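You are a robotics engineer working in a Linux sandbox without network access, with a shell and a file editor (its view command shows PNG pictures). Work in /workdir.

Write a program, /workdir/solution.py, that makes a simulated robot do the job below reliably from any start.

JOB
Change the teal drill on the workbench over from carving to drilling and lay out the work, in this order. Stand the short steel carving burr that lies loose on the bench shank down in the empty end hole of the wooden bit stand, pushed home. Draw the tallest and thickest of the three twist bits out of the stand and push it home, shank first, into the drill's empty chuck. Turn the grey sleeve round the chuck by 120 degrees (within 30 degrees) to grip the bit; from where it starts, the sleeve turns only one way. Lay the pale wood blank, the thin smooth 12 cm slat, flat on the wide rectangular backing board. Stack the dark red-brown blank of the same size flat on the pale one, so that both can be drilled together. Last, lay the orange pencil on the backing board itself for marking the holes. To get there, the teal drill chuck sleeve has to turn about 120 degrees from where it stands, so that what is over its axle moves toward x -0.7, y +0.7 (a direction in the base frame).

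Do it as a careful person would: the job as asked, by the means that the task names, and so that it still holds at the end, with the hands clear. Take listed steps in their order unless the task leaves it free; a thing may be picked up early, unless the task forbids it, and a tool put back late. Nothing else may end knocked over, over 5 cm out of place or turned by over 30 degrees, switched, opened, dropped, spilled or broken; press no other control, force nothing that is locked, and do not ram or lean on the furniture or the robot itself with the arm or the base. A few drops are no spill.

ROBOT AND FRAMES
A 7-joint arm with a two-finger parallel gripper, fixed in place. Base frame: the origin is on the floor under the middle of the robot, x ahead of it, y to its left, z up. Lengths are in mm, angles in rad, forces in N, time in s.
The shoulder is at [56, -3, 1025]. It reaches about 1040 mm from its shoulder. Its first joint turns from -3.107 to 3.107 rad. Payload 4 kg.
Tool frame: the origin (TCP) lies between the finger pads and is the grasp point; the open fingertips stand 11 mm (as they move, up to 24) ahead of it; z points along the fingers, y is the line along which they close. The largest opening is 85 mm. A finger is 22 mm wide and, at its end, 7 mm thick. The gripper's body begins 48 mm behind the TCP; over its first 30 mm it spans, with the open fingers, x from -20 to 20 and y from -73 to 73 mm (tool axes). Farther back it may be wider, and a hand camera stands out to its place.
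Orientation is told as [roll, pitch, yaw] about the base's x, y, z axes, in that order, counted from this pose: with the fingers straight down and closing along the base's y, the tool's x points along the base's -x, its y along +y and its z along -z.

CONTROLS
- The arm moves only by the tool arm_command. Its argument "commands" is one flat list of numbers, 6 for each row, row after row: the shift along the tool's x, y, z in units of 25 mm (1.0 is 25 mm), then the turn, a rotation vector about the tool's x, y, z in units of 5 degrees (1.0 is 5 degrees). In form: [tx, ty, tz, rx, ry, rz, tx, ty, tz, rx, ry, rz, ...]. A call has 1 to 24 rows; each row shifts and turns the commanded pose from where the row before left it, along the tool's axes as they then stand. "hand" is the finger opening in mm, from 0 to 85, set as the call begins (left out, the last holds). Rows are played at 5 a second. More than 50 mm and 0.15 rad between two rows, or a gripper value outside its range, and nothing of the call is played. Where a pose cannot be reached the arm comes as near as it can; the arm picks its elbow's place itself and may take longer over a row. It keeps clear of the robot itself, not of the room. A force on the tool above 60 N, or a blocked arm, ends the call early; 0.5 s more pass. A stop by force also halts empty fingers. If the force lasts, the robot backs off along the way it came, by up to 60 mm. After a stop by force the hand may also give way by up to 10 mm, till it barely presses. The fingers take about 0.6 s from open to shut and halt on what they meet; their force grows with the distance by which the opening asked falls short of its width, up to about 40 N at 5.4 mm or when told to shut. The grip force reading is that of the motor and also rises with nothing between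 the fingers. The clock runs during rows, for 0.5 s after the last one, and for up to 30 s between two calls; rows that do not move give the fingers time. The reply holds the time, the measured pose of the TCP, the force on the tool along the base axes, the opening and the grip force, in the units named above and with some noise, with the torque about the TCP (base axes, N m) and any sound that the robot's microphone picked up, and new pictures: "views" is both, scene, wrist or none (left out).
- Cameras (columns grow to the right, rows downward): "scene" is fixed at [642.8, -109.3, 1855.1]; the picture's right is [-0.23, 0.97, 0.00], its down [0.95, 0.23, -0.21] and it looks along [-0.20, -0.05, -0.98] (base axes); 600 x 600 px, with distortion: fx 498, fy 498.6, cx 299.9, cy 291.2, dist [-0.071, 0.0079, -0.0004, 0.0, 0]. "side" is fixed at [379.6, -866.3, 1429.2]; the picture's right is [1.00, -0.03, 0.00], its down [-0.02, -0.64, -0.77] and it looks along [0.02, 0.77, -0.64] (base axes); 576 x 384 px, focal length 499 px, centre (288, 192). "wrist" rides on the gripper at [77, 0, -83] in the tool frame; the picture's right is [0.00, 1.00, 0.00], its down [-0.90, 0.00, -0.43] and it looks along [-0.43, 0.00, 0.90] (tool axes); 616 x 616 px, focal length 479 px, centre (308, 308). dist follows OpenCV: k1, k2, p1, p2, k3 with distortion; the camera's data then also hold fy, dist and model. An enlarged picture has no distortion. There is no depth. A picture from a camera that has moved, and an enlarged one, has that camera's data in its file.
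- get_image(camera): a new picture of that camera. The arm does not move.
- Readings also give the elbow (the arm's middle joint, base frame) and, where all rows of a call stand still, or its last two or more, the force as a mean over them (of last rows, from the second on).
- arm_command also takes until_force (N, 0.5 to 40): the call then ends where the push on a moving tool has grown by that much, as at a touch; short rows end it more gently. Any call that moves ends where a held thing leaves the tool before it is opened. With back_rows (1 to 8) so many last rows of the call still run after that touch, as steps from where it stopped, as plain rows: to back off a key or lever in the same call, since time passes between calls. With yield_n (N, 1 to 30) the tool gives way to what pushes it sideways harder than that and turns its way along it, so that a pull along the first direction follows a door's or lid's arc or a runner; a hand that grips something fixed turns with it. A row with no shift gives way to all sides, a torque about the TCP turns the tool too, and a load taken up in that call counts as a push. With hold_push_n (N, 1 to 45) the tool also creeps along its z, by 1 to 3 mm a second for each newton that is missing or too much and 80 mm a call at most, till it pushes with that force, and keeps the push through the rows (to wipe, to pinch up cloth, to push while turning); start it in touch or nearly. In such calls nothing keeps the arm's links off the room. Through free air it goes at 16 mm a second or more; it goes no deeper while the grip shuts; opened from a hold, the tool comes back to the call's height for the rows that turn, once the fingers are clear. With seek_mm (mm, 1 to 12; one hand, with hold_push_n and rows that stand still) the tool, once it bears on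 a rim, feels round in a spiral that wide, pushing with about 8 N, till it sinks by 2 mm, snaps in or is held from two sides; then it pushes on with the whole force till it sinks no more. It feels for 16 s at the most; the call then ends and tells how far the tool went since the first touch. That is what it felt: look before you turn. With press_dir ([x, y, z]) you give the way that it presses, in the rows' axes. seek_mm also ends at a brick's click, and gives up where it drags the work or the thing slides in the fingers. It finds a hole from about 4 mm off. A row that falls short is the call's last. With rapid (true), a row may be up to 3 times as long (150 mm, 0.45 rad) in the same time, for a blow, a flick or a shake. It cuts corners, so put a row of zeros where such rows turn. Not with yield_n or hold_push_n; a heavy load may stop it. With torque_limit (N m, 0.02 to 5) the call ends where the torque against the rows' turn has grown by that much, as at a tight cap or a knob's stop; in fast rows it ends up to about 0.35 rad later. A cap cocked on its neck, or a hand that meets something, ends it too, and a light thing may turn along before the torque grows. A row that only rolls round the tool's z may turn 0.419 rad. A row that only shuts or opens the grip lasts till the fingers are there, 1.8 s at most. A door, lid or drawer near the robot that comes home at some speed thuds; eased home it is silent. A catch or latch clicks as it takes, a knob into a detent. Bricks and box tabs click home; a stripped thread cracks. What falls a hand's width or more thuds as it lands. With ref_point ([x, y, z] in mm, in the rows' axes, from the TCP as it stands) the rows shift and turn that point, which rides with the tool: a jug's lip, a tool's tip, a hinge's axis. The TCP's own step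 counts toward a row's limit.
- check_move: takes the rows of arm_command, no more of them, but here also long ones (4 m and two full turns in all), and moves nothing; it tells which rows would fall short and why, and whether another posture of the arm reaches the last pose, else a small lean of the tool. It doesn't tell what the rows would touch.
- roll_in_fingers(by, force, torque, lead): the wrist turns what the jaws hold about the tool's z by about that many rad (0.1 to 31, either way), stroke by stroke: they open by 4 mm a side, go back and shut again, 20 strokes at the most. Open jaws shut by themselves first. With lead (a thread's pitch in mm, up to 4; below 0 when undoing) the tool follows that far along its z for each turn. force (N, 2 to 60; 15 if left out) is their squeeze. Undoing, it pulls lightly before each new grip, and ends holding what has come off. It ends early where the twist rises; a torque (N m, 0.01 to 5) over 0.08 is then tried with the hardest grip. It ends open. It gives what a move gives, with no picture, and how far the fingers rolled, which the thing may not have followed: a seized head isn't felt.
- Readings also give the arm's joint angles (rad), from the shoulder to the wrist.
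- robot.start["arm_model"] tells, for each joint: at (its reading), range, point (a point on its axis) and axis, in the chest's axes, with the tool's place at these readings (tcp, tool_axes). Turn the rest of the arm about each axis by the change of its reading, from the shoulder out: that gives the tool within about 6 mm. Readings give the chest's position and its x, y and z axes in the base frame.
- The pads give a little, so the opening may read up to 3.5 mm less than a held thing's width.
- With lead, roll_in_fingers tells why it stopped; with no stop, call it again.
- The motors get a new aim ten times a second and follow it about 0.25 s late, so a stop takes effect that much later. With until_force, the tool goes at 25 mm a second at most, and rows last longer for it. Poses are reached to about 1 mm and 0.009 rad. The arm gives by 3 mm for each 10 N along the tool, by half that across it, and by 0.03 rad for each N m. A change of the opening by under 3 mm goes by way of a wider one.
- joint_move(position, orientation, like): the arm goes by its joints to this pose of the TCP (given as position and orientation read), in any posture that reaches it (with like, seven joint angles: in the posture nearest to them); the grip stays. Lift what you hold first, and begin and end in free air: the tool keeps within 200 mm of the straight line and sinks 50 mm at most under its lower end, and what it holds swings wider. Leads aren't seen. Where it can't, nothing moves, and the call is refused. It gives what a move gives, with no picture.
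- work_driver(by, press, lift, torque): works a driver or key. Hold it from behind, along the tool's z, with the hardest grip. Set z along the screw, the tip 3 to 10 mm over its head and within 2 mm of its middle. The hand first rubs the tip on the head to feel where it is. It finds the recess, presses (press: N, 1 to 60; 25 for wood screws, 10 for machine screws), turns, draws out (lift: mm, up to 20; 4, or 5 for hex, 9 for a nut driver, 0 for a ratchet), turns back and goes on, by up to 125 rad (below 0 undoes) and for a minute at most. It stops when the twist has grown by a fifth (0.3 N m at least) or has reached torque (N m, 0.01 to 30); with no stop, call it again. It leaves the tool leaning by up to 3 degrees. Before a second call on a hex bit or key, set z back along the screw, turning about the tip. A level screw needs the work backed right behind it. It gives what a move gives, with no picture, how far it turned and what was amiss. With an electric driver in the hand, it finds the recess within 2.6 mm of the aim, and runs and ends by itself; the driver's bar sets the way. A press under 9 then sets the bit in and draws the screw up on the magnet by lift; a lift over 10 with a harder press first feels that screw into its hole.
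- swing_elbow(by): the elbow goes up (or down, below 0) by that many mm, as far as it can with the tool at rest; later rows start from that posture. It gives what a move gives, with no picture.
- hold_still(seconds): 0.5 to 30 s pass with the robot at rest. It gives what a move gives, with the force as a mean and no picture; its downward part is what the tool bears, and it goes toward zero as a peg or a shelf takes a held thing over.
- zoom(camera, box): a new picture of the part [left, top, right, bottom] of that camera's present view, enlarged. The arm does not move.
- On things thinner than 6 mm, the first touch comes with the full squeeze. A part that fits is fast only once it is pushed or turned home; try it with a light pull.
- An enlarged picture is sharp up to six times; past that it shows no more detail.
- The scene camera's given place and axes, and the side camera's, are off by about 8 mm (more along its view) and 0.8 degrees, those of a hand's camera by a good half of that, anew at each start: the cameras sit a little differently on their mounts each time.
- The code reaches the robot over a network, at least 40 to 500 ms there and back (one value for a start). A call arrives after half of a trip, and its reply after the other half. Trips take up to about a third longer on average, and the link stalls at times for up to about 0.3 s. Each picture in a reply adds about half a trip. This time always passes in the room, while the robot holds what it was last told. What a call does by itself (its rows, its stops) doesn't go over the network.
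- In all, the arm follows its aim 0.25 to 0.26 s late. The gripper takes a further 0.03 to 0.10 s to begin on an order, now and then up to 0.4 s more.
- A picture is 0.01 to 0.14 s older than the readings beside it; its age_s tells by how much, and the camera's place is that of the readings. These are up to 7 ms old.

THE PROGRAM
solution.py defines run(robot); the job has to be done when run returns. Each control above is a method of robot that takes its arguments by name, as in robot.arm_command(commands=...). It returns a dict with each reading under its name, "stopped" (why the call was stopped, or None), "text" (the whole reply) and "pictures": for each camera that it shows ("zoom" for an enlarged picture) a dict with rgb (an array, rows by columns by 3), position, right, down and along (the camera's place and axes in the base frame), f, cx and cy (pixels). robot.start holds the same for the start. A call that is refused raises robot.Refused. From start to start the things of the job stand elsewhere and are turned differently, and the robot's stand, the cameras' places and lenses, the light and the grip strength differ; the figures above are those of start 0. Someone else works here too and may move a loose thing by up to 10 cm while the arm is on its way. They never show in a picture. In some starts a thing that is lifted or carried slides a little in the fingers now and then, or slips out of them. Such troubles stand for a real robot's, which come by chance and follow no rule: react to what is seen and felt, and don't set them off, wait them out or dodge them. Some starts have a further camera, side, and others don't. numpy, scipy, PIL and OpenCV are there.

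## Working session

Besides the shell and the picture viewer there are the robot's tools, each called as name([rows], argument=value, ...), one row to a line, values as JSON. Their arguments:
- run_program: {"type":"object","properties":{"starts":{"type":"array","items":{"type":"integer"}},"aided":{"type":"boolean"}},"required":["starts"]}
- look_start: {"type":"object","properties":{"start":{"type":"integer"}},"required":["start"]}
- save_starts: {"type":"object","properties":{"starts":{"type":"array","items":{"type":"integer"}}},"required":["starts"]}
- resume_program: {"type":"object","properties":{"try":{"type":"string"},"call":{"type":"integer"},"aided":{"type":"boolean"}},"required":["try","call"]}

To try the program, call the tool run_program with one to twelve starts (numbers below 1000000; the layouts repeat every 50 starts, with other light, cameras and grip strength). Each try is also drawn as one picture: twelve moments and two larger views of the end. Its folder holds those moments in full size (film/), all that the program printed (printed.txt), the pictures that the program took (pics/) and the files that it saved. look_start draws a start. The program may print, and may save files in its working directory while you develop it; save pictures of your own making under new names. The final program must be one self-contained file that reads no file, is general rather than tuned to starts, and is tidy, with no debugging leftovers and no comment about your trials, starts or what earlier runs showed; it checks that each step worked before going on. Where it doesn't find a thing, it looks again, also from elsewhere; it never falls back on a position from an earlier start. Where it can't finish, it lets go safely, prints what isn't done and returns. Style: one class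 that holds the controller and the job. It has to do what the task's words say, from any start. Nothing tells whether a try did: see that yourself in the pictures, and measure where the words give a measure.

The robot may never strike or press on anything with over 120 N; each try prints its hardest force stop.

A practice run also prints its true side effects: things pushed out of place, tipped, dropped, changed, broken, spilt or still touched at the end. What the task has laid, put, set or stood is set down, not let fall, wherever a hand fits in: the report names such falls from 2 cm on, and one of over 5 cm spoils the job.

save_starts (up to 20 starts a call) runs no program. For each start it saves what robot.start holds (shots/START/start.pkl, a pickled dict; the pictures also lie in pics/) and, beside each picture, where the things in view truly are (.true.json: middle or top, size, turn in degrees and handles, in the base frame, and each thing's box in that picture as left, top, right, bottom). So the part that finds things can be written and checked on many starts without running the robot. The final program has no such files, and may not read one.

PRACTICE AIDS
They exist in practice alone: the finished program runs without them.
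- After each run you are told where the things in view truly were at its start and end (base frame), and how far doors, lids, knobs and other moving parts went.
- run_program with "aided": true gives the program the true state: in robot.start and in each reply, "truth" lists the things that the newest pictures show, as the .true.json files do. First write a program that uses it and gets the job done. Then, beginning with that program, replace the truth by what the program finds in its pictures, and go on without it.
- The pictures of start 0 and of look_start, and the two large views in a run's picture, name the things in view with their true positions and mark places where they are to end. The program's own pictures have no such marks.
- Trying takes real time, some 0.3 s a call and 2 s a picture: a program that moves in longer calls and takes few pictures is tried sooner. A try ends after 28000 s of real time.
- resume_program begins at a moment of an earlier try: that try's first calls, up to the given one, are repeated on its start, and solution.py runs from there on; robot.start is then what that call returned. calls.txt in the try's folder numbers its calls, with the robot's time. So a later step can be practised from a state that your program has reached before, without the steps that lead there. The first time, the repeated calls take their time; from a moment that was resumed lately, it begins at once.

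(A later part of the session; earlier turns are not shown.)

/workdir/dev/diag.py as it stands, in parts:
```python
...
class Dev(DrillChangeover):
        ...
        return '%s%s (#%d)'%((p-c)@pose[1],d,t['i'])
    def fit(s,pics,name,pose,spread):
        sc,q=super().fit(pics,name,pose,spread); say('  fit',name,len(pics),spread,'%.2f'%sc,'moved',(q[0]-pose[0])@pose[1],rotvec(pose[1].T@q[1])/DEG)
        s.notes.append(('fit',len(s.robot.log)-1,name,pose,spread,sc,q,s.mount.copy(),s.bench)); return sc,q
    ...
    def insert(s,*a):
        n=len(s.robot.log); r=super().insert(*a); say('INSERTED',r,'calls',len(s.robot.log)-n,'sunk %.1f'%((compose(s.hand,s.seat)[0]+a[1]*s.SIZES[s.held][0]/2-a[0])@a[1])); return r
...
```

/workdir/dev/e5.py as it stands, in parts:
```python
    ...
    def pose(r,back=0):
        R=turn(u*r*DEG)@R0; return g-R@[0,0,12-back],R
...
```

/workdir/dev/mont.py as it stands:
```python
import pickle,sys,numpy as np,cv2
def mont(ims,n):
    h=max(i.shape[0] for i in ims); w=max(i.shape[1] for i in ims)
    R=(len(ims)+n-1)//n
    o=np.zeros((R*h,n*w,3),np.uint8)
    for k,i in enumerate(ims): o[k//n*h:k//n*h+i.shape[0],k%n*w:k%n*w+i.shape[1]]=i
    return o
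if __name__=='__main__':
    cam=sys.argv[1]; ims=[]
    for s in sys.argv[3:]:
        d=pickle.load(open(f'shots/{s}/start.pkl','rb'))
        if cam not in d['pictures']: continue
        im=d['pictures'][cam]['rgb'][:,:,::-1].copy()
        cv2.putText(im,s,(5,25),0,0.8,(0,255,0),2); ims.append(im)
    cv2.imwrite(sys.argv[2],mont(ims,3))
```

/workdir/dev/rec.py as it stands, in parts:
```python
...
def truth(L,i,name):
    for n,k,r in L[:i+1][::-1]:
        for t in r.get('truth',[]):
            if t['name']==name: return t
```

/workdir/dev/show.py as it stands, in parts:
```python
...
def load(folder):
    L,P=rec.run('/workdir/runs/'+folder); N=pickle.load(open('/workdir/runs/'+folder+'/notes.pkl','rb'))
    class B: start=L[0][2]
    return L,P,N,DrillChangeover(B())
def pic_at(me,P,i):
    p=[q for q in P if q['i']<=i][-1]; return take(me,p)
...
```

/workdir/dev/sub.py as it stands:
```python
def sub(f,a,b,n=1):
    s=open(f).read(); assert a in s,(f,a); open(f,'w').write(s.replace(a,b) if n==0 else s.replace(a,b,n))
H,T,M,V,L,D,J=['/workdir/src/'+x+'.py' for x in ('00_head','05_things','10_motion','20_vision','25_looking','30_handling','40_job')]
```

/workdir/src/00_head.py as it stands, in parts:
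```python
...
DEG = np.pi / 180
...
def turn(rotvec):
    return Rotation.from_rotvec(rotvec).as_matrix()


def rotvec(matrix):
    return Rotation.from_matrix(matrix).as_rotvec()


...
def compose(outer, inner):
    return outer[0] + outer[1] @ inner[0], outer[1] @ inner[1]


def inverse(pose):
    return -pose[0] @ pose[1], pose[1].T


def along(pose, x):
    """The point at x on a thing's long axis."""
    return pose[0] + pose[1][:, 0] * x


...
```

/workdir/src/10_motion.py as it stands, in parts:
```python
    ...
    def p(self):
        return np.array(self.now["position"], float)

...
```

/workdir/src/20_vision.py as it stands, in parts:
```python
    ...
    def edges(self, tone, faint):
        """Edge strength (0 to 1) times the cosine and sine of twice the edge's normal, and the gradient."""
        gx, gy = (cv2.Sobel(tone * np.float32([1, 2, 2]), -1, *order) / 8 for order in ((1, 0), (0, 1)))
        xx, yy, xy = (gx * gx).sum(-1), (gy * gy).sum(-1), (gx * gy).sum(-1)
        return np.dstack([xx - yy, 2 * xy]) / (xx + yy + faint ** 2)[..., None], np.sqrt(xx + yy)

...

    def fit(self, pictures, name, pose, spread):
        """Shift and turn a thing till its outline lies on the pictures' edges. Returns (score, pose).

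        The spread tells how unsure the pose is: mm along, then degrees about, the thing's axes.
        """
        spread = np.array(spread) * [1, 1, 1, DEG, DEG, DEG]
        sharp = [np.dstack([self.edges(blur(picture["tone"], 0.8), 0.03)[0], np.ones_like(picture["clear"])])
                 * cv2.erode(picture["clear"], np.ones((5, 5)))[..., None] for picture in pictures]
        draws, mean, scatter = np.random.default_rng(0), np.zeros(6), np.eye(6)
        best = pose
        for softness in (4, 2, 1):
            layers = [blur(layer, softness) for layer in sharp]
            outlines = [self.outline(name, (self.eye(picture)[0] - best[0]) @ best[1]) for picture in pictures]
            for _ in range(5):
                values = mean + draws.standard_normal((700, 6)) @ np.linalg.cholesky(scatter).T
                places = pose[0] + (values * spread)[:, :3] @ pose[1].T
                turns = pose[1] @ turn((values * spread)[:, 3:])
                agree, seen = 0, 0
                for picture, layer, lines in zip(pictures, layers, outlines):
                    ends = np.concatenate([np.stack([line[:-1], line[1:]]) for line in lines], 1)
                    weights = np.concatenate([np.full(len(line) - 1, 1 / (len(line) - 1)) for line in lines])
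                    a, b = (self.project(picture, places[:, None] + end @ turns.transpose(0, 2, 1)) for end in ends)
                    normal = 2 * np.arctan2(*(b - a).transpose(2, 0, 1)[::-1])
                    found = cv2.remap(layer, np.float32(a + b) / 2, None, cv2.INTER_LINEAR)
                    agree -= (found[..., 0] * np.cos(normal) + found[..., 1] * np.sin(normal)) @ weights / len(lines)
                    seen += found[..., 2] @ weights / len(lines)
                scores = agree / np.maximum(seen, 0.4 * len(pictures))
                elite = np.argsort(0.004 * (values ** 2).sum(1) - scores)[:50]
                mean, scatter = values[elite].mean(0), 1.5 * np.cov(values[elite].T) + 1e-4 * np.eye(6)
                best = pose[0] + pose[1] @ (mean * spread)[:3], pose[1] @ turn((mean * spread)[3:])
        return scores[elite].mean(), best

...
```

```bash
cd /workdir && cat dev/show.py dev/rec.py dev/off.py; ls runs/013_start4 runs/013_start4/pics | head -30; for s in 4 39 7 14 17 30; do echo == $s; grep -E '^(MEAS|INS|CAL|WATCH burr|FOUND burr|LOAD b|LOAD pen)' runs/013_start$s/diag.txt | cut -c1-130; done
```

```text
"""show.py run name index...: overlay logged fits"""
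from off import *
def load(folder):
    L,P=rec.run('/workdir/runs/'+folder); N=pickle.load(open('/workdir/runs/'+folder+'/notes.pkl','rb'))
    class B: start=L[0][2]
    return L,P,N,DrillChangeover(B())
def pic_at(me,P,i):
    p=[q for q in P if q['i']<=i][-1]; return take(me,p)
if __name__=='__main__':
    ims=[]
    for arg in sys.argv[1:]:
        folder,name,idx=arg.split(':'); L,P,N,me=load(folder); F=[n for n in N if n[2]==name]
        for k in eval('[%s]'%idx):
            _,i,_,pose,spread,sc,q,me.mount,me.bench=F[k]; pic=pic_at(me,P,i)
            im=draw(me,pic,name,pose,col=(0,0,255)); im=draw(me,pic,name,q,im); im=cv2.resize(im,(600,600)); cv2.putText(im,'%s #%d %.2f'%(folder,i,sc),(5,20),0,.6,(0,255,255),2); ims.append(im)
    cv2.imwrite('/tmp/v/o.png',mont(ims,min(3,len(ims))))
"""Load pictures + log of a run."""
import json,glob,pickle,re,cv2,numpy as np,os
def pic(f):
    d=json.load(open(f[:-4]+'.json')); d={k:(np.array(v) if isinstance(v,list) else v) for k,v in d.items()}
    d['rgb']=cv2.imread(f)[...,::-1].copy(); d['file']=f; return d
def run(folder):
    L=pickle.load(open(folder+'/log.pkl','rb'))
    files=sorted(glob.glob(folder+'/pics/*.png'))
    files=[f for f in files if re.match(r'\d\d\d_(wrist|zoom|scene|side)\.png',os.path.basename(f))]
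    P=[pic(f) for f in files]; out=[]
    for i,(n,k,r) in enumerate(L):
        for c,p in r.get('pictures',{}).items():
            for q in P:
                if 'i' not in q and q['file'].endswith(c+'.png') and np.allclose(q['position'],p['position'],atol=0.06) and abs(q['f']-p['f'])<0.06:
                    q['i']=i; q['cam']=k.get('camera',c); q['reply']=r if 'position' in r else [x[2] for x in L[:i] if 'position' in x[2]][-1]; q['logged']=p; out.append(q); break
    return L,out
def truth(L,i,name):
    for n,k,r in L[:i+1][::-1]:
        for t in r.get('truth',[]):
            if t['name']==name: return t
"""Offline harness: the class without a robot."""
import sys,glob,time,pickle; sys.path.insert(0,'/workdir/dev')
import rec,gt,truth
from mont import mont
exec(''.join(open(f).read() for f in sorted(glob.glob('/workdir/src/*.py'))))
np.set_printoptions(precision=2,suppress=True,linewidth=200); cv2.setNumThreads(1)
def make(start):
    return DrillChangeover(type("B",(),dict(start=start)))
def take(me,p):
    me.now=p['reply']; cam='scene' if p['cam']=='scene' else 'wrist'; return me.taken({'pictures':{cam:p}},cam)
def draw(me,pic,name,pose,im=None,col=(0,255,0)):
    im=(pic['rgb'][...,::-1]*(.6+.4*pic['clear'][...,None])).astype(np.uint8).copy() if im is None else im
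    for l in me.outline(name,(me.eye(pic)[0]-pose[0])@pose[1]):
        for x,y in me.project(pic,pose[0]+l@pose[1].T): cv2.circle(im,(int(round(x*16)),int(round(y*16))),12,col,-1,cv2.LINE_AA,4)
    return im
def err(pose,c,a,sym=True):
    R=turn(Z*a); d=np.degrees(np.arctan2(*(R.T@pose[1][:,0])[1::-1])); d=(d+90)%180-90 if sym else d
    return np.r_[R.T@(pose[0]-c),d,np.degrees(np.arcsin(pose[1][2,0]))]
runs/013_start4:
calls.txt
diag.txt
film
film.png
log.pkl
notes.pkl
pics
printed.txt
solution.py

runs/013_start4/pics:
000_scene.json
000_scene.png
000_side.json
000_side.png
000_wrist.json
000_wrist.png
005_wrist.json
005_wrist.png
010_wrist.json
010_wrist.png
015_wrist.json
015_wrist.png
016_zoom.json
016_zoom.png
021_wrist.json
021_wrist.png
029_wrist.json
029_wrist.png
== 4
FOUND burr [661.8 402.  803. ] [2.  1.8 0. ] (#13)
CAL [-0.2 -2.1  1.7  0.9 -1.7 -0.8] 801.1
MEASURED stand [0.3 0.  0.2] (#46)
FOUND burr [660.6 404.1 803. ] [-0.1  0.6  0. ] (#56)
WATCH burr [-0.8  0.   0. ] (#61)
WATCH burr [-1.2 -0.1  0. ] (#64)
LOAD burr was [-2.2 -0.2  0.3] (#75) 
INSERTED False calls 11 sunk 12.0
CAL [ 0.2 -2.2  1.5  1.  -2.  -0.9] 801.5
MEASURED drill [-0.2  0.2  1.2] (#122)
LOAD bit was [-0.3  0.1 -1.1] (#142) 
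INSERTED True calls 14 sunk 34.3
CAL [ 0.3 -2.2  1.5  1.2 -2.  -0.9] 801.3
MEASURED drill [-0.3 -0.1  1. ] (#186)
LOAD pencil was [ 9.6  0.3 -0.1] yaw 0.3 tilt 0 (#375) 
== 39
FOUND burr [360.2  -7.9 803. ] [-6.1 -2.3  0. ] (#17)
CAL [-3.7  6.5  6.4  1.1 -0.7 -2.8] 800.5
MEASURED stand [ 0.3 -0.  -0.3] (#44)
FOUND burr [353.8  -9.4 803. ] [ 0.2 -0.5  0. ] (#55)
WATCH burr [-0.3 -0.3  0. ] (#61)
WATCH burr [-0.4 -0.4  0. ] (#64)
LOAD burr was [-0.7 -0.1  0.2] (#75) 
INSERTED False calls 12 sunk 10.0
CAL [-3.8  6.4  6.2  1.  -0.7 -2.8] 800.9
MEASURED drill [0.9 0.  1.7] (#118)
LOAD bit was [ 0.5 -0.3  0.4] (#138) 
INSERTED True calls 18 sunk 35.0
CAL [-3.6  6.6  5.9  0.9 -0.7 -2. ] 801.1
MEASURED drill [0.2 0.1 0.7] (#180)
LOAD pencil was [-8.5  0.1 -0.2] yaw 0.0 tilt 1 (#355) 
== 7
FOUND burr [  93.4 -355.5  803. ] [-1.4 -3.4  0. ] (#13)
CAL [ 0.8  0.4  1.4 -0.2  2.9 -0.1] 801.1
MEASURED stand [0.  0.5 0. ] (#41)
FOUND burr [  90.4 -353.4  803. ] [ 0.6 -0.4  0. ] (#53)
WATCH burr [-0.4 -0.4  0. ] (#59)
WATCH burr [-0.5 -0.3  0. ] (#62)
LOAD burr was [-2.2  0.3 -0.1] (#73) 
INSERTED False calls 14 sunk 12.0
CAL [ 1.6  0.7  1.6 -0.1  2.4  0.1] 801.1
MEASURED drill [-0.1  0.4  0.7] (#117)
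LOAD bit was [-0.6  0.   0.1] (#138) 
INSERTED True calls 35 sunk 34.5
CAL [ 0.5  0.6  1.7 -0.   3.1  0.1] 801.1
MEASURED drill [0.3 0.6 0.9] (#197)
LOAD pencil was [10.4  2.6  9.6] yaw -5.9 tilt 27 (#370) NOW [9.8 0.2 4.2] yaw -0.7 tilt 27 (#370)
== 14
FOUND burr [  32.1 -451.4  803. ] [1.8 8.1 0. ] (#13)
CAL [-10.3  -0.8   7.9   1.5  -0.   -0.5] 801.0
MEASURED stand [-0.  0.  0.] (#41)
FOUND burr [  40.3 -454.2  804. ] [-0.2 -0.3  1. ] (#54)
WATCH burr [0.  0.1 1. ] (#61)
WATCH burr [0.3 0.2 1. ] (#64)
LOAD burr was [0.1 0.4 0.3] (#75) 
INSERTED False calls 11 sunk 12.9
CAL [-10.5  -0.5   8.2   1.7  -0.1  -0.3] 800.9
MEASURED drill [-0.2  0.1  0.9] (#116)
LOAD bit was [-0.5 -0.4  1.4] (#136) NOW [-3.7 -0.4 -2.6] (#136)
INSERTED True calls 16 sunk 37.5
CAL [-10.4  -0.4   7.9   1.7   0.   -0.1] 801.2
MEASURED drill [0.4 0.5 2. ] (#177)
LOAD pencil was [ 8.8 -0.3  0.1] yaw 0.1 tilt 1 (#346) 
== 17
FOUND burr [  43.4 -403.3  803. ] [ 0.8 -3.4  0. ] (#13)
CAL [ 3.7 -1.3 -2.8 -0.2  1.8  2.1] 800.8
MEASURED stand [-0.2  0.2 -0.3] (#41)
FOUND burr [  40.1 -403.6  803. ] [ 0.4 -0.1  0. ] (#53)
WATCH burr [ 0.1 -0.3  0. ] (#59)
WATCH burr [-0.  -0.7  0. ] (#62)
LOAD burr was [-1.2  0.3  0. ] (#72) 
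INSERTED False calls 14 sunk 11.3
CAL [ 3.4 -1.8 -3.3 -0.5  2.3  1.9] 800.9
MEASURED drill [-0.4  0.1  0.7] (#116)
LOAD bit was [-0.5 -0.2  0.8] (#139) 
INSERTED True calls 26 sunk 34.2
CAL [ 3.4 -1.7 -3.2 -0.5  2.1  2. ] 801.0
MEASURED drill [-0.3  0.5  0.8] (#189)
LOAD pencil was [12.7 -0.4  2.7] yaw 0.9 tilt 27 (#339) 
== 30
FOUND burr [  93.6 -403.7  803. ] [ 0.4 -3.6  0. ] (#13)
CAL [ 0.9  1.6  2.8 -0.2  0.1 -0.5] 801.3
MEASURED stand [0.3 0.  0.3] (#41)
FOUND burr [  90.5 -403.9  803. ] [ 0.1 -0.5  0. ] (#53)
WATCH burr [-0.8  0.2  0. ] (#58)
WATCH burr [-1.6  0.1  0. ] (#61)
LOAD burr was [-0.9 -0.1  0.1] (#71) 
INSERTED False calls 10 sunk 10.6
CAL [ 1.2  1.7  3.  -0.  -0.1 -0.4] 801.2
MEASURED drill [0.  0.3 1.2] (#111)
LOAD bit was [ 0.3 -0.2 -0.1] (#132) 
INSERTED True calls 16 sunk 34.0
CAL [ 1.2  2.   3.1  0.2 -0.1 -0.3] 801.1
MEASURED drill [0.5 0.3 1.9] (#172)
LOAD pencil was [ 9.5 -0.4 -0.2] yaw 0.0 tilt 64 (#422) 
```

```bash
cd /workdir/dev && cat > w1.py <<'E'
from show import *
import glob
for folder in sys.argv[1:]:
    L,P,N,me=load(folder)
    for n in N:
        _,i,name,pose,spread,sc,q,me.mount,me.bench=n
        if spread==(0.5,1.5,0,0,0,1.5) and name!='burr':
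            pic=pic_at(me,P,i)
            s1,q1=me.fit([pic],name,pose,(0.5,1.5,1,0,0,1.5))
            out=[]
            for d in ((12,0),(-12,0),(25,0),(0,8),(0,30)):
                out.append(me.fit([pic],name,(pose[0]+pose[1]@[*d,0],pose[1]),(0.5,1.5,1,0,0,1.5))[0])
            print(folder,i,name,'%.2f -> %.2f'%(sc,s1),(q1[0]-pose[0])@pose[1],np.array(out))
E
OMP_NUM_THREADS=1 python3 w1.py 013_start7 013_start30 013_start17 2>&1 | tail -60
```

```text
013_start7 247 pale blank 0.58 -> 0.76 [ 0.63 -0.32 -1.45] [0.34 0.31 0.31 0.33 0.14]
013_start7 260 pale blank 0.56 -> 0.76 [ 0.56 -0.37 -1.55] [0.34 0.31 0.31 0.32 0.14]
013_start7 262 pale blank 0.44 -> 0.75 [ 0.28  0.01 -1.42] [0.48 0.32 0.49 0.4  0.16]
013_start7 275 pale blank 0.54 -> 0.76 [ 0.46 -0.02 -1.8 ] [0.33 0.3  0.31 0.51 0.14]
013_start7 277 pale blank 0.39 -> 0.75 [ 0.46 -0.12 -1.61] [0.49 0.31 0.5  0.4  0.17]
013_start7 290 pale blank 0.61 -> 0.78 [ 0.13 -0.39 -1.68] [0.34 0.32 0.32 0.39 0.17]
013_start7 292 pale blank 0.41 -> 0.74 [ 0.87  0.13 -1.52] [0.5  0.31 0.49 0.39 0.17]
013_start7 305 pale blank 0.60 -> 0.78 [ 0.43 -0.42 -1.66] [0.34 0.3  0.32 0.36 0.17]
013_start7 307 pale blank 0.45 -> 0.77 [ 0.71 -0.01 -1.37] [0.51 0.33 0.5  0.41 0.18]
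013_start7 332 dark blank 0.61 -> 0.85 [ 0.36  0.21 -2.04] [0.33 0.35 0.31 0.5  0.21]
013_start7 334 dark blank 0.61 -> 0.85 [ 0.03  0.06 -2.52] [0.51 0.37 0.48 0.85 0.15]
013_start7 360 pencil 0.78 -> 0.80 [ 0.29  0.01 -1.  ] [0.39 0.42 0.34 0.33 0.08]
013_start7 362 pencil 0.78 -> 0.78 [ 0.09  0.06 -0.14] [0.38 0.57 0.32 0.32 0.13]
013_start30 219 pale blank 0.66 -> 0.81 [ 0.4   0.11 -1.59] [0.35 0.35 0.32 0.55 0.18]
013_start30 221 pale blank 0.46 -> 0.73 [ 0.57 -0.09 -1.42] [0.44 0.34 0.41 0.35 0.22]
013_start30 234 pale blank 0.68 -> 0.81 [ 0.43 -0.17 -1.67] [0.35 0.35 0.33 0.53 0.16]
013_start30 236 pale blank 0.45 -> 0.71 [ 0.8  -0.08 -1.29] [0.44 0.34 0.43 0.33 0.22]
013_start30 249 pale blank 0.67 -> 0.80 [ 0.47  0.17 -1.71] [0.35 0.35 0.32 0.52 0.18]
013_start30 251 pale blank 0.49 -> 0.72 [ 0.83 -0.05 -1.34] [0.42 0.33 0.41 0.34 0.2 ]
013_start30 277 dark blank 0.54 -> 0.78 [ 0.72 -0.23 -2.39] [0.36 0.36 0.32 0.36 0.13]
013_start30 294 dark blank 0.59 -> 0.77 [ 0.81  0.01 -2.23] [0.36 0.35 0.32 0.52 0.12]
013_start30 296 dark blank 0.33 -> 0.80 [ 2.29  0.04 -2.48] [0.49 0.36 0.47 0.71 0.14]
013_start30 313 dark blank 0.63 -> 0.78 [ 0.9  -0.09 -1.99] [0.36 0.36 0.33 0.61 0.14]
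013_start30 315 dark blank 0.38 -> 0.80 [ 2.07 -0.04 -2.21] [0.5  0.35 0.48 0.72 0.16]
013_start30 332 dark blank 0.59 -> 0.78 [ 0.83  0.11 -2.06] [0.36 0.36 0.32 0.6  0.13]
013_start30 334 dark blank 0.40 -> 0.74 [ 1.28  0.03 -1.61] [0.49 0.35 0.47 0.71 0.15]
013_start30 351 dark blank 0.61 -> 0.77 [ 0.75  0.22 -2.  ] [0.36 0.36 0.33 0.55 0.13]
013_start30 353 dark blank 0.52 -> 0.74 [ 1.26  0.07 -1.9 ] [0.5  0.35 0.48 0.66 0.14]
013_start30 379 pencil 0.91 -> 0.90 [0.01 0.19 0.08] [0.44 0.29 0.36 0.53 0.02]
013_start30 381 pencil 0.20 -> 0.20 [-0.05 -2.07  0.25] [ 0.05 -0.    0.02  0.2   0.03]
013_start30 392 pencil 0.90 -> 0.92 [ 0.14 -0.01 -0.6 ] [ 0.46  0.32  0.36  0.91 -0.  ]
013_start30 394 pencil 0.96 -> 0.96 [ 0.2   0.22 -0.49] [0.47 0.48 0.36 0.65 0.01]
013_start30 411 pencil 0.81 -> 0.84 [ 0.02 -0.07 -0.65] [0.31 0.26 0.24 0.47 0.12]
013_start30 413 pencil 0.91 -> 0.92 [-0.44  0.33 -0.71] [0.35 0.43 0.26 0.89 0.13]
013_start17 234 pale blank 0.70 -> 0.85 [ 0.22 -0.17 -1.81] [0.35 0.36 0.31 0.5  0.21]
013_start17 236 pale blank 0.69 -> 0.85 [ 0.52  0.32 -2.61] [0.49 0.34 0.48 0.62 0.18]
013_start17 260 dark blank 0.68 -> 0.70 [ 0.58 -0.21 -1.06] [0.42 0.38 0.34 0.37 0.16]
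013_start17 262 dark blank 0.51 -> 0.56 [-0.37  0.1  -0.65] [0.41 0.4  0.31 0.34 0.17]
013_start17 279 dark blank 0.70 -> 0.71 [ 0.4  -0.11 -1.09] [0.42 0.37 0.34 0.37 0.16]
013_start17 281 dark blank 0.52 -> 0.60 [-0.87  0.16 -1.  ] [0.4  0.39 0.3  0.39 0.17]
013_start17 298 dark blank 0.70 -> 0.73 [ 1.58 -0.02 -0.19] [0.41 0.38 0.31 0.37 0.16]
013_start17 300 dark blank 0.51 -> 0.56 [-0.35 -0.22 -0.67] [0.41 0.47 0.34 0.33 0.15]
013_start17 326 pencil 0.91 -> 0.91 [ 0.46 -0.5  -0.58] [0.39 0.52 0.3  0.24 0.01]
013_start17 328 pencil 0.93 -> 0.93 [ 0.15 -0.23 -0.39] [ 0.4   0.62  0.31  0.29 -0.  ]
```

```bash
cd /workdir && grep -nE '^(LOAD bit|  fit shank|INSERTED)' runs/013_start*/diag.txt | cut -c1-170; sed -n '/LOAD bit/,/INSERTED/p' runs/013_start7/diag.txt | cut -c1-170
```

```text
runs/013_start14/diag.txt:125:INSERTED False calls 11 sunk 12.9
runs/013_start14/diag.txt:201:  fit shank 1 (0.7, 0.5, 0.7, 0, 0.7, 0.5) 0.55 moved [-0.3  0.  -0.9] [ 0.  -2.4  0.1]
runs/013_start14/diag.txt:202:  fit shank 1 (5, 0.5, 5, 0, 7, 0.5) 0.69 moved [-3.1  0.  -4.1] [ 0.  -2.4  0.1]
runs/013_start14/diag.txt:203:LOAD bit was [-0.5 -0.4  1.4] (#136) NOW [-3.7 -0.4 -2.6] (#136)
runs/013_start14/diag.txt:213:INSERTED True calls 16 sunk 37.5
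runs/013_start17/diag.txt:123:INSERTED False calls 14 sunk 11.3
runs/013_start17/diag.txt:202:  fit shank 1 (0.7, 0.5, 0.7, 0, 0.7, 0.5) 0.73 moved [-0.6 -0.1 -0.5] [ 0.  -2.3  0.2]
runs/013_start17/diag.txt:203:  fit shank 1 (5, 0.5, 5, 0, 7, 0.5) 0.79 moved [-2.  -0.2 -2.5] [-0.  -2.2  0.1]
runs/013_start17/diag.txt:204:LOAD bit was [-0.5 -0.2  0.8] (#139) 
runs/013_start17/diag.txt:224:INSERTED True calls 26 sunk 34.2
runs/013_start30/diag.txt:118:INSERTED False calls 10 sunk 10.6
runs/013_start30/diag.txt:195:  fit shank 1 (0.7, 0.5, 0.7, 0, 0.7, 0.5) 0.67 moved [-1.7  0.2  0.4] [-0.  -0.6 -0.1]
runs/013_start30/diag.txt:196:  fit shank 1 (5, 0.5, 5, 0, 7, 0.5) 0.68 moved [-2.4  0.2 -0.7] [-0.  -0.3 -0. ]
runs/013_start30/diag.txt:197:LOAD bit was [ 0.3 -0.2 -0.1] (#132) 
runs/013_start30/diag.txt:207:INSERTED True calls 16 sunk 34.0
runs/013_start39/diag.txt:125:INSERTED False calls 12 sunk 10.0
runs/013_start39/diag.txt:202:  fit shank 1 (0.7, 0.5, 0.7, 0, 0.7, 0.5) 0.72 moved [-1.1  0.2  0. ] [-0.  -0.9  0.2]
runs/013_start39/diag.txt:203:  fit shank 1 (5, 0.5, 5, 0, 7, 0.5) 0.72 moved [-2.7  0.1 -2.4] [-0.   0.   0.1]
runs/013_start39/diag.txt:204:LOAD bit was [ 0.5 -0.3  0.4] (#138) 
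runs/013_start39/diag.txt:217:INSERTED True calls 18 sunk 35.0
runs/013_start4/diag.txt:122:INSERTED False calls 11 sunk 12.0
runs/013_start4/diag.txt:206:  fit shank 1 (0.7, 0.5, 0.7, 0, 0.7, 0.5) 0.79 moved [-1.5  0.1  0.5] [-0.  -0.5  0.1]
runs/013_start4/diag.txt:207:  fit shank 1 (5, 0.5, 5, 0, 7, 0.5) 0.80 moved [-2.1  0.1 -0.4] [ 0.  -0.3  0.1]
runs/013_start4/diag.txt:208:LOAD bit was [-0.3  0.1 -1.1] (#142) 
runs/013_start4/diag.txt:217:INSERTED True calls 14 sunk 34.3
runs/013_start7/diag.txt:124:INSERTED False calls 14 sunk 12.0
runs/013_start7/diag.txt:201:  fit shank 1 (0.7, 0.5, 0.7, 0, 0.7, 0.5) 0.73 moved [-1.2 -0.3  0.2] [ 0.  -0.8  0.1]
runs/013_start7/diag.txt:202:  fit shank 1 (5, 0.5, 5, 0, 7, 0.5) 0.75 moved [-2.4 -0.3 -1.7] [-0.  -0.3  0. ]
runs/013_start7/diag.txt:203:LOAD bit was [-0.6  0.   0.1] (#138) 
runs/013_start7/diag.txt:232:INSERTED True calls 35 sunk 34.5
LOAD bit was [-0.6  0.   0.1] (#138) 
   #139 264.9 arm_c {'until_force': 7.0} [203.6, -552.3, 844.1] F[-0.04, 0.13, -0.48] T[-0.02, 0.0, 0.01] w5.9/33.9  
   #140 266.2 arm_c  [191.5, -552.0, 844.2] F[0.4, -0.3, -0.4] T[0.03, 0.03, 0.05] w5.9/33.6  
   #141 267.4 arm_c  [191.8, -552.7, 844.1] F[-0.5, 0.3, 0.5] T[0.03, 0.0, 0.04] w5.9/34.2  
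   #142 268.5 arm_c  [191.1, -553.3, 842.8] F[0.3, 0.3, -0.7] T[-0.03, -0.01, 0.0] w5.9/33.6  
   #143 269.8 arm_c  [191.0, -553.3, 842.7] F[-0.1, 0.3, -0.9] T[0.02, -0.03, 0.02] w5.9/33.9  
   #144 271.0 arm_c  [190.8, -553.5, 844.4] F[0.4, 0.4, 0.2] T[-0.04, -0.04, 0.0] w5.9/33.8  
   #145 272.2 arm_c  [191.6, -552.9, 843.0] F[0.7, -0.4, -0.4] T[0.0, 0.0, -0.01] w5.9/33.8  
   #146 275.9 arm_c {'until_force': 2.5} [178.7, -553.0, 842.2] F[0.0, 0.2, -0.1] T[0.0, 0.01, -0.01] w5.9/34.8 stopped in row 14: the force on the tool changed by as muc
   #147 277.1 arm_c  [184.4, -553.9, 842.2] F[-1.6, -0.6, 3.0] T[-0.01, 0.05, -0.07] w5.9/33.5  
   #148 278.4 arm_c  [184.8, -553.2, 842.3] F[0.1, 0.1, 2.2] T[0.05, 0.05, 0.05] w5.9/33.9  
   #149 279.6 arm_c  [184.8, -553.2, 842.3] F[-0.8, -0.4, 3.2] T[0.05, 0.04, 0.02] w5.9/34.0  
   #150 280.9 arm_c  [184.6, -553.3, 842.3] F[0.3, -0.4, 4.1] T[0.0, 0.02, 0.01] w5.9/33.6  
   #151 282.2 arm_c  [184.6, -553.3, 842.3] F[-0.3, -0.7, 3.6] T[0.0, 0.08, -0.02] w5.9/33.8  
   #152 283.4 arm_c  [184.6, -553.3, 842.3] F[0.7, -0.9, 4.3] T[0.03, 0.0, 0.0] w5.9/34.5  
   #153 284.6 arm_c  [184.6, -553.2, 842.3] F[1.8, -1.5, 5.8] T[0.0, 0.02, 0.02] w5.9/34.1  
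   #154 286.3 arm_c {'until_force': 2.5} [183.6, -552.8, 842.4] F[-0.4, 0.5, 1.1] T[-0.01, -0.02, 0.01] w5.9/33.5 stopped in row 4: the force on the tool changed by as mu
   #155 287.3 arm_c  [186.8, -553.5, 842.6] F[0.2, 0.2, 1.2] T[0.01, 0.05, 0.01] w5.9/33.7  
   #156 288.7 arm_c  [186.9, -553.3, 848.2] F[0.5, -0.5, -1.2] T[0.02, -0.01, -0.01] w5.9/33.8  
   #157 289.9 arm_c  [188.1, -552.6, 847.1] F[0.4, 0.9, -0.1] T[0.01, -0.01, -0.01] w5.9/34.3  
   #158 291.2 arm_c  [187.0, -553.2, 844.9] F[-0.6, -0.6, 1.0] T[0.02, -0.02, -0.03] w5.9/34.3  
   #159 292.4 arm_c  [187.1, -553.2, 844.9] F[-0.5, -0.4, -0.6] T[0.01, 0.02, 0.0] w5.9/34.1  
   #160 293.7 arm_c  [188.4, -551.9, 845.5] F[0.7, 0.0, -1.2] T[0.0, -0.01, 0.0] w5.9/33.4  
   #161 294.9 arm_c  [187.2, -552.5, 844.3] F[-0.1, 1.1, 0.8] T[0.0, 0.01, -0.04] w5.9/34.0  
   #162 300.5 arm_c {'until_force': 2.5} [164.4, -552.0, 843.7] F[-0.4, 0.3, -0.2] T[-0.01, -0.01, 0.02] w5.9/33.7  
   #163 305.3 arm_c {'until_force': 2.5} [146.7, -553.3, 843.5] F[-0.2, 0.1, -0.6] T[0.01, -0.04, -0.01] w5.9/34.0 stopped in row 20: the force on the tool changed by as 
   #164 307.0 arm_c  [146.7, -553.3, 843.3] F[0.29, -0.07, 0.04] T[-0.01, 0.02, 0.03] w5.9/34.0  
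   #165 308.1 arm_c  [148.1, -553.8, 842.5] F[-0.6, -0.3, 0.3] T[-0.03, 0.0, 0.0] w5.9/34.1  
   #166 311.3 arm_c {'until_force': 5.0} [146.6, -552.5, 843.3] F[0.4, -0.4, -0.7] T[0.01, -0.01, 0.0] w5.9/34.0 stopped in row 12: the force on the tool changed by as mu
INSERTED True calls 35 sunk 34.5
```

```bash
cd /workdir/dev && cat > /tmp/p.py <<'E'
from sub import *
sub(V,'''    def fit(self, pictures, name, pose, spread):
        """Shift and turn a thing till its outline lies on the pictures' edges. Returns (score, pose).

        The spread tells how unsure the pose is: mm along, then degrees about, the thing's axes.
        """
        spread = np.array(spread) * [1, 1, 1, DEG, DEG, DEG]
''','''    def fit(self, pictures, name, pose, spread, pivot=0.0):
        """Shift and turn a thing till its outline lies on the pictures' edges. Returns (score, pose).

        The spread tells how unsure the pose is: mm along the thing's axes, then degrees about
        these axes through the pivot, a place along the thing.
        """
        def varied(values):
            change = values * spread
            axes = pose[1] @ turn(change[..., 3:] * DEG)
            return along(pose, pivot) + change[..., :3] @ pose[1].T - axes[..., 0] * pivot, axes

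''')
sub(V,'''                places = pose[0] + (values * spread)[:, :3] @ pose[1].T
                turns = pose[1] @ turn((values * spread)[:, 3:])
''','''                places, turns = varied(values)
''')
sub(V,'''best = pose[0] + pose[1] @ (mean * spread)[:3], pose[1] @ turn((mean * spread)[3:])''','best = varied(mean)')
sub('/workdir/dev/diag.py','''def fit(s,pics,name,pose,spread):
        sc,q=super().fit(pics,name,pose,spread)''','''def fit(s,pics,name,pose,spread,pivot=0.):
        sc,q=super().fit(pics,name,pose,spread,pivot)''')
E
python3 -c "import sys;sys.path.insert(0,'.');exec(open('/tmp/p.py').read())"
cat > w2.py <<'E'
from show import *
TN={'burr':'carving burr','shank':'thick drill bit','pale blank':'pale wood blank','dark blank':'dark wood blank','pencil':'orange pencil'}
for folder in sys.argv[1:]:
    L,P,N,me=load(folder)
    for n in N:
        _,i,name,pose,spread,sc,q,me.mount,me.bench=n
        if spread==(0.7,0.5,0.7,0,0.7,0.5):
            pic=pic_at(me,P,i); seat=compose(inverse(me.hand),pose)
            piv=((Z*16-seat[0])@seat[1])[0]
            t=rec.truth(L,i,TN[name]); c=np.array(t['centre'],float)
            e=lambda q:((q[0]-q[1][:,2]*9*('blank' in name))-c)@pose[1]
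            print(folder,name,'piv %.0f'%piv,'was',e(pose),end=' ')
            for sp in ((0.5,0.5,0.5,0,4,0.5),(5,0.5,3,0,7,0.5)):
                s1,q1=me.fit([pic],name,pose,sp,piv)
                print('| %.2f'%s1,e(q1),'%.1f'%(rotvec(pose[1].T@q1[1])[1]/DEG),end=' ')
            print()
E
OMP_NUM_THREADS=1 python3 w2.py 013_start{4,39,7,14,17,30} 010_start{0,3,6} 2>&1 | sort -k2,2 -s | sed 's/  */ /g'
```

```text
013_start4 burr piv 0 was [-2.19 -0.22 0.26] | 0.67 [-1.15 -0.79 -1.07] -0.5 | 0.71 [-2.26 -0.88 -2.66] 1.5 
013_start39 burr piv -1 was [-0.66 -0.13 0.15] | 0.61 [ 0.4 -0.28 -0.82] 0.4 | 0.62 [ 0.43 -0.28 -0.88] 0.7 
013_start7 burr piv 0 was [-2.21 0.27 -0.07] | 0.69 [-1.17 0.73 -1.48] 0.3 | 0.70 [-2.07 0.6 -2.74] 1.9 
013_start14 burr piv 0 was [0.14 0.36 0.3 ] | 0.69 [ 0.5 0.23 -0.28] 0.7 | 0.71 [-0.07 0.23 -0.9 ] 1.2 
013_start17 burr piv -0 was [-1.15 0.28 0.05] | 0.69 [-0.12 0.48 -1.25] 0.8 | 0.72 [-0.24 0.45 -1.54] 1.1 
013_start30 burr piv -0 was [-0.9 -0.13 0.12] | 0.57 [-0.21 0.49 -0.36] -0.3 | 0.59 [-1.53 0.43 -2.19] 2.0 
010_start0 burr piv -1 was [-3.05 -0.38 -0.12] | 0.48 [-1.72 -0.34 -1.54] 6.5 | 0.57 [ 1.62 -0.37 0.68] 0.2 
010_start3 burr piv 0 was [-0.97 -0.51 0.31] | 0.65 [-0.45 -0.2 -0.37] -0.5 | 0.70 [-3.13 -0.37 -3.19] 1.9 
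010_start6 burr piv 0 was [-2.23 0.41 -0.18] | 0.53 [-1.75 0.9 -0.79] 10.8 | 0.61 [-2.03 0.65 -3.88] 2.4 
013_start4 dark blank piv -0 was [3.03 0.44 0.83] | 0.72 [ 3.31 0.45 -0.33] 1.6 | 0.65 [-1.17 0.66 -1.35] 3.4 
013_start39 dark blank piv -0 was [-2.33 -0.64 0.63] | 0.71 [-2.25 -0.4 -0.36] -1.0 | 0.81 [ 0.51 -0.42 -1.56] -0.4 
013_start7 dark blank piv 1 was [ 1.74 -0.6 0.92] | 0.78 [ 1.2 -0.44 -0.05] -0.8 | 0.88 [ 0.9 -0.43 -1.66] -0.4 
013_start14 dark blank piv -3 was [-2.84 0.46 5.43] | 0.67 [-3.1 1.56 5.34] 1.3 | 0.87 [ 0.01 0.17 -1.61] 0.9 
013_start17 dark blank piv 0 was [ 2.2 -0.2 9.43] | 0.45 [1.5 0.01 9.15] 12.6 | 0.53 [ 1.57 0.46 10.19] 16.1 
013_start30 dark blank piv 0 was [-2.8 -0.33 3.63] | 0.62 [-2.15 -0.94 3.1 ] -4.7 | 0.77 [ 3.77 -0.15 -2.47] -3.8 
010_start0 dark blank piv 3 was [1.46 0.15 0.19] | 0.82 [ 0.62 0.34 -0.65] -0.2 | 0.88 [-0.27 0.15 -2.52] -0.5 
010_start3 dark blank piv 1 was [ 0.9 -0.76 -0.76] | 0.85 [ 0.55 -0.38 -1.36] -0.8 | 0.88 [ 0.3 -0.47 -2.59] -0.5 
010_start6 dark blank piv -0 was [ 1.5 -0.34 -1.67] | 0.66 [ 2.03 0.19 -1.29] -4.5 | 0.82 [ 0.81 -0.42 -1.58] -0.4 
013_start4 pale blank piv -0 was [-0.44 -0.2 0.43] | 0.66 [ 0.9 -0.68 0.33] -3.5 | 0.67 [ 1.09 -0.85 -0.62] -4.3 
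013_start39 pale blank piv 0 was [-1.9 0.26 0.23] | 0.64 [-1.88 0.32 -0.11] -1.5 | 0.79 [ 0.74 0.17 -1.02] -0.8 
013_start7 pale blank piv -0 was [ 0.66 -0.3 1.33] | 0.67 [1.87 0.48 0.78] -3.2 | 0.69 [2.06 0.44 0.42] -3.2 
013_start14 pale blank piv 0 was [-0.63 -0.13 0.63] | 0.61 [0.29 0.36 0.91] -4.6 | 0.73 [ 0.05 -0.44 -2.1 ] -1.9 
013_start17 pale blank piv 1 was [0.77 0.16 0.51] | 0.69 [0.35 0.17 0.06] -2.8 | 0.72 [ 0.06 -0.08 -1.92] -0.6 
013_start30 pale blank piv 0 was [-0.23 -0.04 1.53] | 0.70 [1.44 0.45 0.57] -0.9 | 0.76 [ 3.1 0.32 -2.69] -3.3 
010_start0 pale blank piv -0 was [ 0.99 -0.65 0.44] | 0.65 [1.55 0.48 0.29] -3.8 | 0.73 [ 0.7 -0.12 -1.14] -0.2 
010_start3 pale blank piv 1 was [ 0.77 0.08 -0.99] | 0.70 [ 0.97 -0.02 -1.53] -0.4 | 0.70 [ 0.83 -0.03 -2.5 ] 0.2 
010_start6 pale blank piv -0 was [ 0.77 0.44 -0.07] | 0.66 [1.51 0.85 0.03] -4.0 | 0.70 [2.17 0.95 0.11] -6.6 
013_start4 pencil piv 0 was [ 9.6 0.31 -0.1 ] | 0.88 [ 9.53 0.26 -0.15] 0.4 | 0.88 [ 8.82 0.23 -2.15] 1.9 
013_start39 pencil piv 2 was [-8.52 0.08 -0.23] | 0.91 [-9.39 0.02 0.11] -3.1 | 0.92 [-8.91 0.11 1.6 ] -1.2 
013_start7 pencil piv 6 was [10.42 2.58 9.56] | 0.32 [10.54 1.62 9.13] -4.0 | 0.35 [12.56 1.57 8.75] -7.1 
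013_start14 pencil piv -4 was [ 8.76 -0.3 0.13] | 0.92 [ 9.02 -0.29 -0.01] 0.7 | 0.93 [ 9.54 -0.3 -0.06] 1.8 
013_start17 pencil piv 6 was [12.69 -0.4 2.7 ] | 0.81 [12.36 -0.95 2.93] 2.3 | 0.84 [ 7.14 -0.9 0.27] -3.5 
013_start30 pencil piv -4 was [ 9.49 -0.42 -0.18] | 0.91 [ 9.61 0.11 -0.31] 2.1 | 0.91 [9.94 0.09 0.11] 3.4 
010_start0 pencil piv -0 was [-1.45 -0.76 0.3 ] | 0.41 [-1.38 -0.17 0.45] 5.2 | 0.86 [-9.57 -0.32 0.29] 0.0 
010_start3 pencil piv 2 was [-0.03 0.18 0.39] | 0.45 [-0.86 0.21 0.42] 8.2 | 0.87 [-7.79 0.2 0.61] 0.6 
010_start6 pencil piv 4 was [18.39 -0.09 -0.07] | 0.43 [17.97 -0.42 -0.82] -5.8 | 0.85 [ 9.46 -0.03 0.76] 0.8 
013_start4 shank piv 32 was [-0.3 0.12 -1.05] | 0.78 [-1.7 0.16 -0.63] -0.3 | 0.80 [-2.29 0.21 -1.24] -0.4 
013_start39 shank piv 32 was [ 0.48 -0.3 0.45] | 0.72 [-0.68 -0.08 0.39] -0.9 | 0.72 [-1.61 -0.15 -1. ] -0.4 
013_start7 shank piv 32 was [-0.62 0.01 0.06] | 0.73 [-1.9 -0.28 0.08] -0.8 | 0.75 [-2.7 -0.31 -1.07] -0.5 
013_start14 shank piv 32 was [-0.47 -0.37 1.39] | 0.66 [-1.57 -0.39 0.04] -3.1 | 0.69 [-3.1 -0.37 -1.98] -2.7 
013_start17 shank piv 32 was [-0.48 -0.16 0.84] | 0.79 [-1.53 -0.35 -0.2 ] -2.6 | 0.79 [-2.28 -0.36 -1.32] -2.3 
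013_start30 shank piv 32 was [ 0.31 -0.19 -0.1 ] | 0.64 [-1.23 -0.03 0.25] -0.4 | 0.68 [-1.93 -0.04 -0.54] -0.4 
010_start0 shank piv 32 was [ 0.01 0.21 -0.58] | 0.76 [-1.25 0.25 -0.61] -0.8 | 0.78 [-1.94 0.22 -1.57] -0.7 
010_start3 shank piv 32 was [ 0.08 0.09 -0.57] | 0.69 [-1.18 -0.2 -0.21] -0.2 | 0.71 [-2.33 -0.21 -1.82] 0.2 
010_start6 shank piv 32 was [-0.21 0.21 -0.59] | 0.76 [-0.78 -0.02 -0.86] -0.8 | 0.76 [-1.23 -0.04 -1.55] -0.7 
```

```bash
cd /workdir && grep -n "pivot" src/*.py dev/diag.py | cut -c1-160; grep -n "Z \* 12 - tilt\|self.bench + 17" src/*.py; grep -E '^(LOAD dark|LOAD pale|FOUND dark|FOUND pale)' runs/013_start{14,17,30}/diag.txt | cut -c1-190 | awk '!s[$0]++' | tail -42
```

```text
src/20_vision.py:182:    def fit(self, pictures, name, pose, spread, pivot=0.0):
src/20_vision.py:186:        these axes through the pivot, a place along the thing.
src/20_vision.py:191:            return along(pose, pivot) + change[..., :3] @ pose[1].T - axes[..., 0] * pivot, axes
dev/diag.py:42:    def fit(s,pics,name,pose,spread,pivot=0.):
dev/diag.py:43:        sc,q=super().fit(pics,name,pose,spread,pivot); say('  fit',name,len(pics),spread,'%.2f'%sc,'moved',(q[0]-pose[0])@pose[1],rotvec(pose[1].
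src/40_job.py:60:        seat = Z * 12 - tilt[:, 0] * 35, tilt
src/40_job.py:87:        floor = (mouth - way * 30) * [1, 1, 0] + Z * (self.bench + 17)
runs/013_start14/diag.txt:FOUND pale blank [ 318.2 -449.1  819.2] [-0.2 -0.1  1.2] yaw -0.2 tilt 0 (#220)
runs/013_start14/diag.txt:FOUND pale blank [ 318.1 -449.   819.2] [-0.1 -0.1  1.2] yaw -0.2 tilt 0 (#235)
runs/013_start14/diag.txt:FOUND pale blank [ 318.  -448.9  819.2] [ 0.1 -0.   1.2] yaw -0.1 tilt 0 (#250)
runs/013_start14/diag.txt:LOAD pale blank was [-0.6 -0.1  0.6] yaw -0.3 tilt 0 (#265) 
runs/013_start14/diag.txt:FOUND pale blank [ 348.9 -638.6  841.2] [0.1 0.6 1.2] yaw -0.4 tilt 0 (#274)
runs/013_start14/diag.txt:FOUND dark blank [ 651.7 -443.2  819.2] [-0.3  0.1  1.2] yaw -0.5 tilt 0 (#278)
runs/013_start14/diag.txt:LOAD dark blank was [-2.8  0.5  5.4] yaw -0.3 tilt 1 (#292) NOW [ 0.   0.2 -1.6] yaw -0.3 tilt 1 (#292)
runs/013_start14/diag.txt:FOUND dark blank [ 349.2 -638.1  859.2] [ 0.2 -0.1  1.2] yaw -0.3 tilt 0 (#300)
runs/013_start17/diag.txt:FOUND dark blank [ 502.6 -326.7  819. ] [0.3 0.3 1. ] yaw -0.2 tilt 0 (#226)
runs/013_start17/diag.txt:FOUND pale blank [ 232.8 -394.6  819. ] [-0.2  0.4  1. ] yaw -0.0 tilt 0 (#230)
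runs/013_start17/diag.txt:LOAD pale blank was [0.8 0.2 0.5] yaw -0.2 tilt 0 (#244) 
runs/013_start17/diag.txt:FOUND pale blank [ 349.7 -609.8  841. ] [ 0.3 -0.2  1. ] yaw 0.0 tilt 0 (#252)
runs/013_start17/diag.txt:FOUND dark blank [ 502.7 -326.8  819. ] [0.2 0.3 1. ] yaw -0.3 tilt 0 (#256)
runs/013_start17/diag.txt:FOUND dark blank [ 502.6 -326.6  819. ] [0.4 0.4 1. ] yaw -0.2 tilt 0 (#267)
runs/013_start17/diag.txt:FOUND pale blank [ 350.  -609.8  841. ] [-0.  -0.2  1. ] yaw -0.0 tilt 0 (#271)
runs/013_start17/diag.txt:FOUND dark blank [ 502.8 -326.8  819. ] [0.2 0.2 1. ] yaw -0.2 tilt 0 (#275)
runs/013_start17/diag.txt:FOUND dark blank [ 502.7 -326.6  819. ] [0.4 0.2 1. ] yaw -0.2 tilt 0 (#286)
runs/013_start17/diag.txt:FOUND pale blank [ 349.8 -609.7  841. ] [ 0.2 -0.3  1. ] yaw -0.1 tilt 0 (#290)
runs/013_start17/diag.txt:FOUND dark blank [ 502.6 -326.8  819. ] [0.2 0.3 1. ] yaw -0.2 tilt 0 (#294)
runs/013_start17/diag.txt:LOAD dark blank was [ 2.2 -0.2  9.4] yaw -0.1 tilt 1 (#308) NOW [ 0.9  0.3 -1.7] yaw 0.3 tilt 1 (#308)
runs/013_start17/diag.txt:FOUND dark blank [ 349.1 -609.9  859. ] [0.1 0.1 1. ] yaw -0.5 tilt 0 (#317)
runs/013_start30/diag.txt:FOUND dark blank [ 518.1 -367.   819.1] [ 0.1 -0.1  1.1] yaw -0.4 tilt 0 (#211)
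runs/013_start30/diag.txt:FOUND pale blank [ 359.3 -321.7  819.1] [0.4 0.1 1.1] yaw 0.1 tilt 0 (#215)
runs/013_start30/diag.txt:FOUND pale blank [ 359.1 -321.6  819.1] [0.3 0.3 1.1] yaw 0.1 tilt 0 (#230)
runs/013_start30/diag.txt:FOUND pale blank [ 359.3 -321.8  819.1] [0.3 0.1 1.1] yaw 0.2 tilt 0 (#245)
runs/013_start30/diag.txt:LOAD pale blank was [-0.2 -0.   1.5] yaw 0.1 tilt 0 (#260) 
runs/013_start30/diag.txt:FOUND pale blank [ 400.6 -609.5  841.1] [0.6 0.5 1.1] yaw 0.2 tilt 0 (#269)
runs/013_start30/diag.txt:FOUND dark blank [ 518.  -366.8  819.1] [0.1 0.1 1.1] yaw -0.3 tilt 0 (#273)
runs/013_start30/diag.txt:FOUND dark blank [ 518.1 -367.2  819.1] [-0.1 -0.2  1.1] yaw -0.4 tilt 0 (#282)
runs/013_start30/diag.txt:FOUND pale blank [ 400.6 -609.4  841.1] [0.6 0.6 1.1] yaw 0.3 tilt 0 (#286)
runs/013_start30/diag.txt:FOUND dark blank [ 518.2 -366.8  819.1] [ 0.2 -0.   1.1] yaw -0.5 tilt 0 (#290)
runs/013_start30/diag.txt:FOUND dark blank [ 518.6 -366.9  819.1] [ 0.4 -0.4  1.1] yaw -0.4 tilt 0 (#301)
runs/013_start30/diag.txt:FOUND pale blank [ 400.8 -609.6  841.1] [0.8 0.4 1.1] yaw 0.2 tilt 0 (#305)
runs/013_start30/diag.txt:FOUND dark blank [ 518.  -366.9  819.1] [0.1 0.  1.1] yaw -0.4 tilt 0 (#309)
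runs/013_start30/diag.txt:FOUND dark blank [ 518.1 -367.   819.1] [ 0.1 -0.1  1.1] yaw -0.4 tilt 0 (#320)
runs/013_start30/diag.txt:FOUND pale blank [ 400.7 -609.6  841.1] [0.7 0.4 1.1] yaw 0.2 tilt 0 (#324)
runs/013_start30/diag.txt:FOUND dark blank [ 518.1 -366.9  819.1] [ 0.1 -0.   1.1] yaw -0.4 tilt 0 (#328)
runs/013_start30/diag.txt:FOUND dark blank [ 518.  -367.1  819.1] [-0.1 -0.1  1.1] yaw -0.4 tilt 0 (#339)
runs/013_start30/diag.txt:FOUND pale blank [ 400.9 -609.9  841.1] [0.9 0.1 1.1] yaw 0.3 tilt 0 (#343)
runs/013_start30/diag.txt:FOUND dark blank [ 518.1 -367.   819.1] [ 0.  -0.1  1.1] yaw -0.5 tilt 0 (#347)
runs/013_start30/diag.txt:LOAD dark blank was [-2.8 -0.3  3.6] yaw -0.5 tilt 1 (#361) 
runs/013_start30/diag.txt:FOUND dark blank [ 403.7 -609.6  859.1] [-0.3  0.4  1.1] yaw -0.7 tilt 0 (#370)
```

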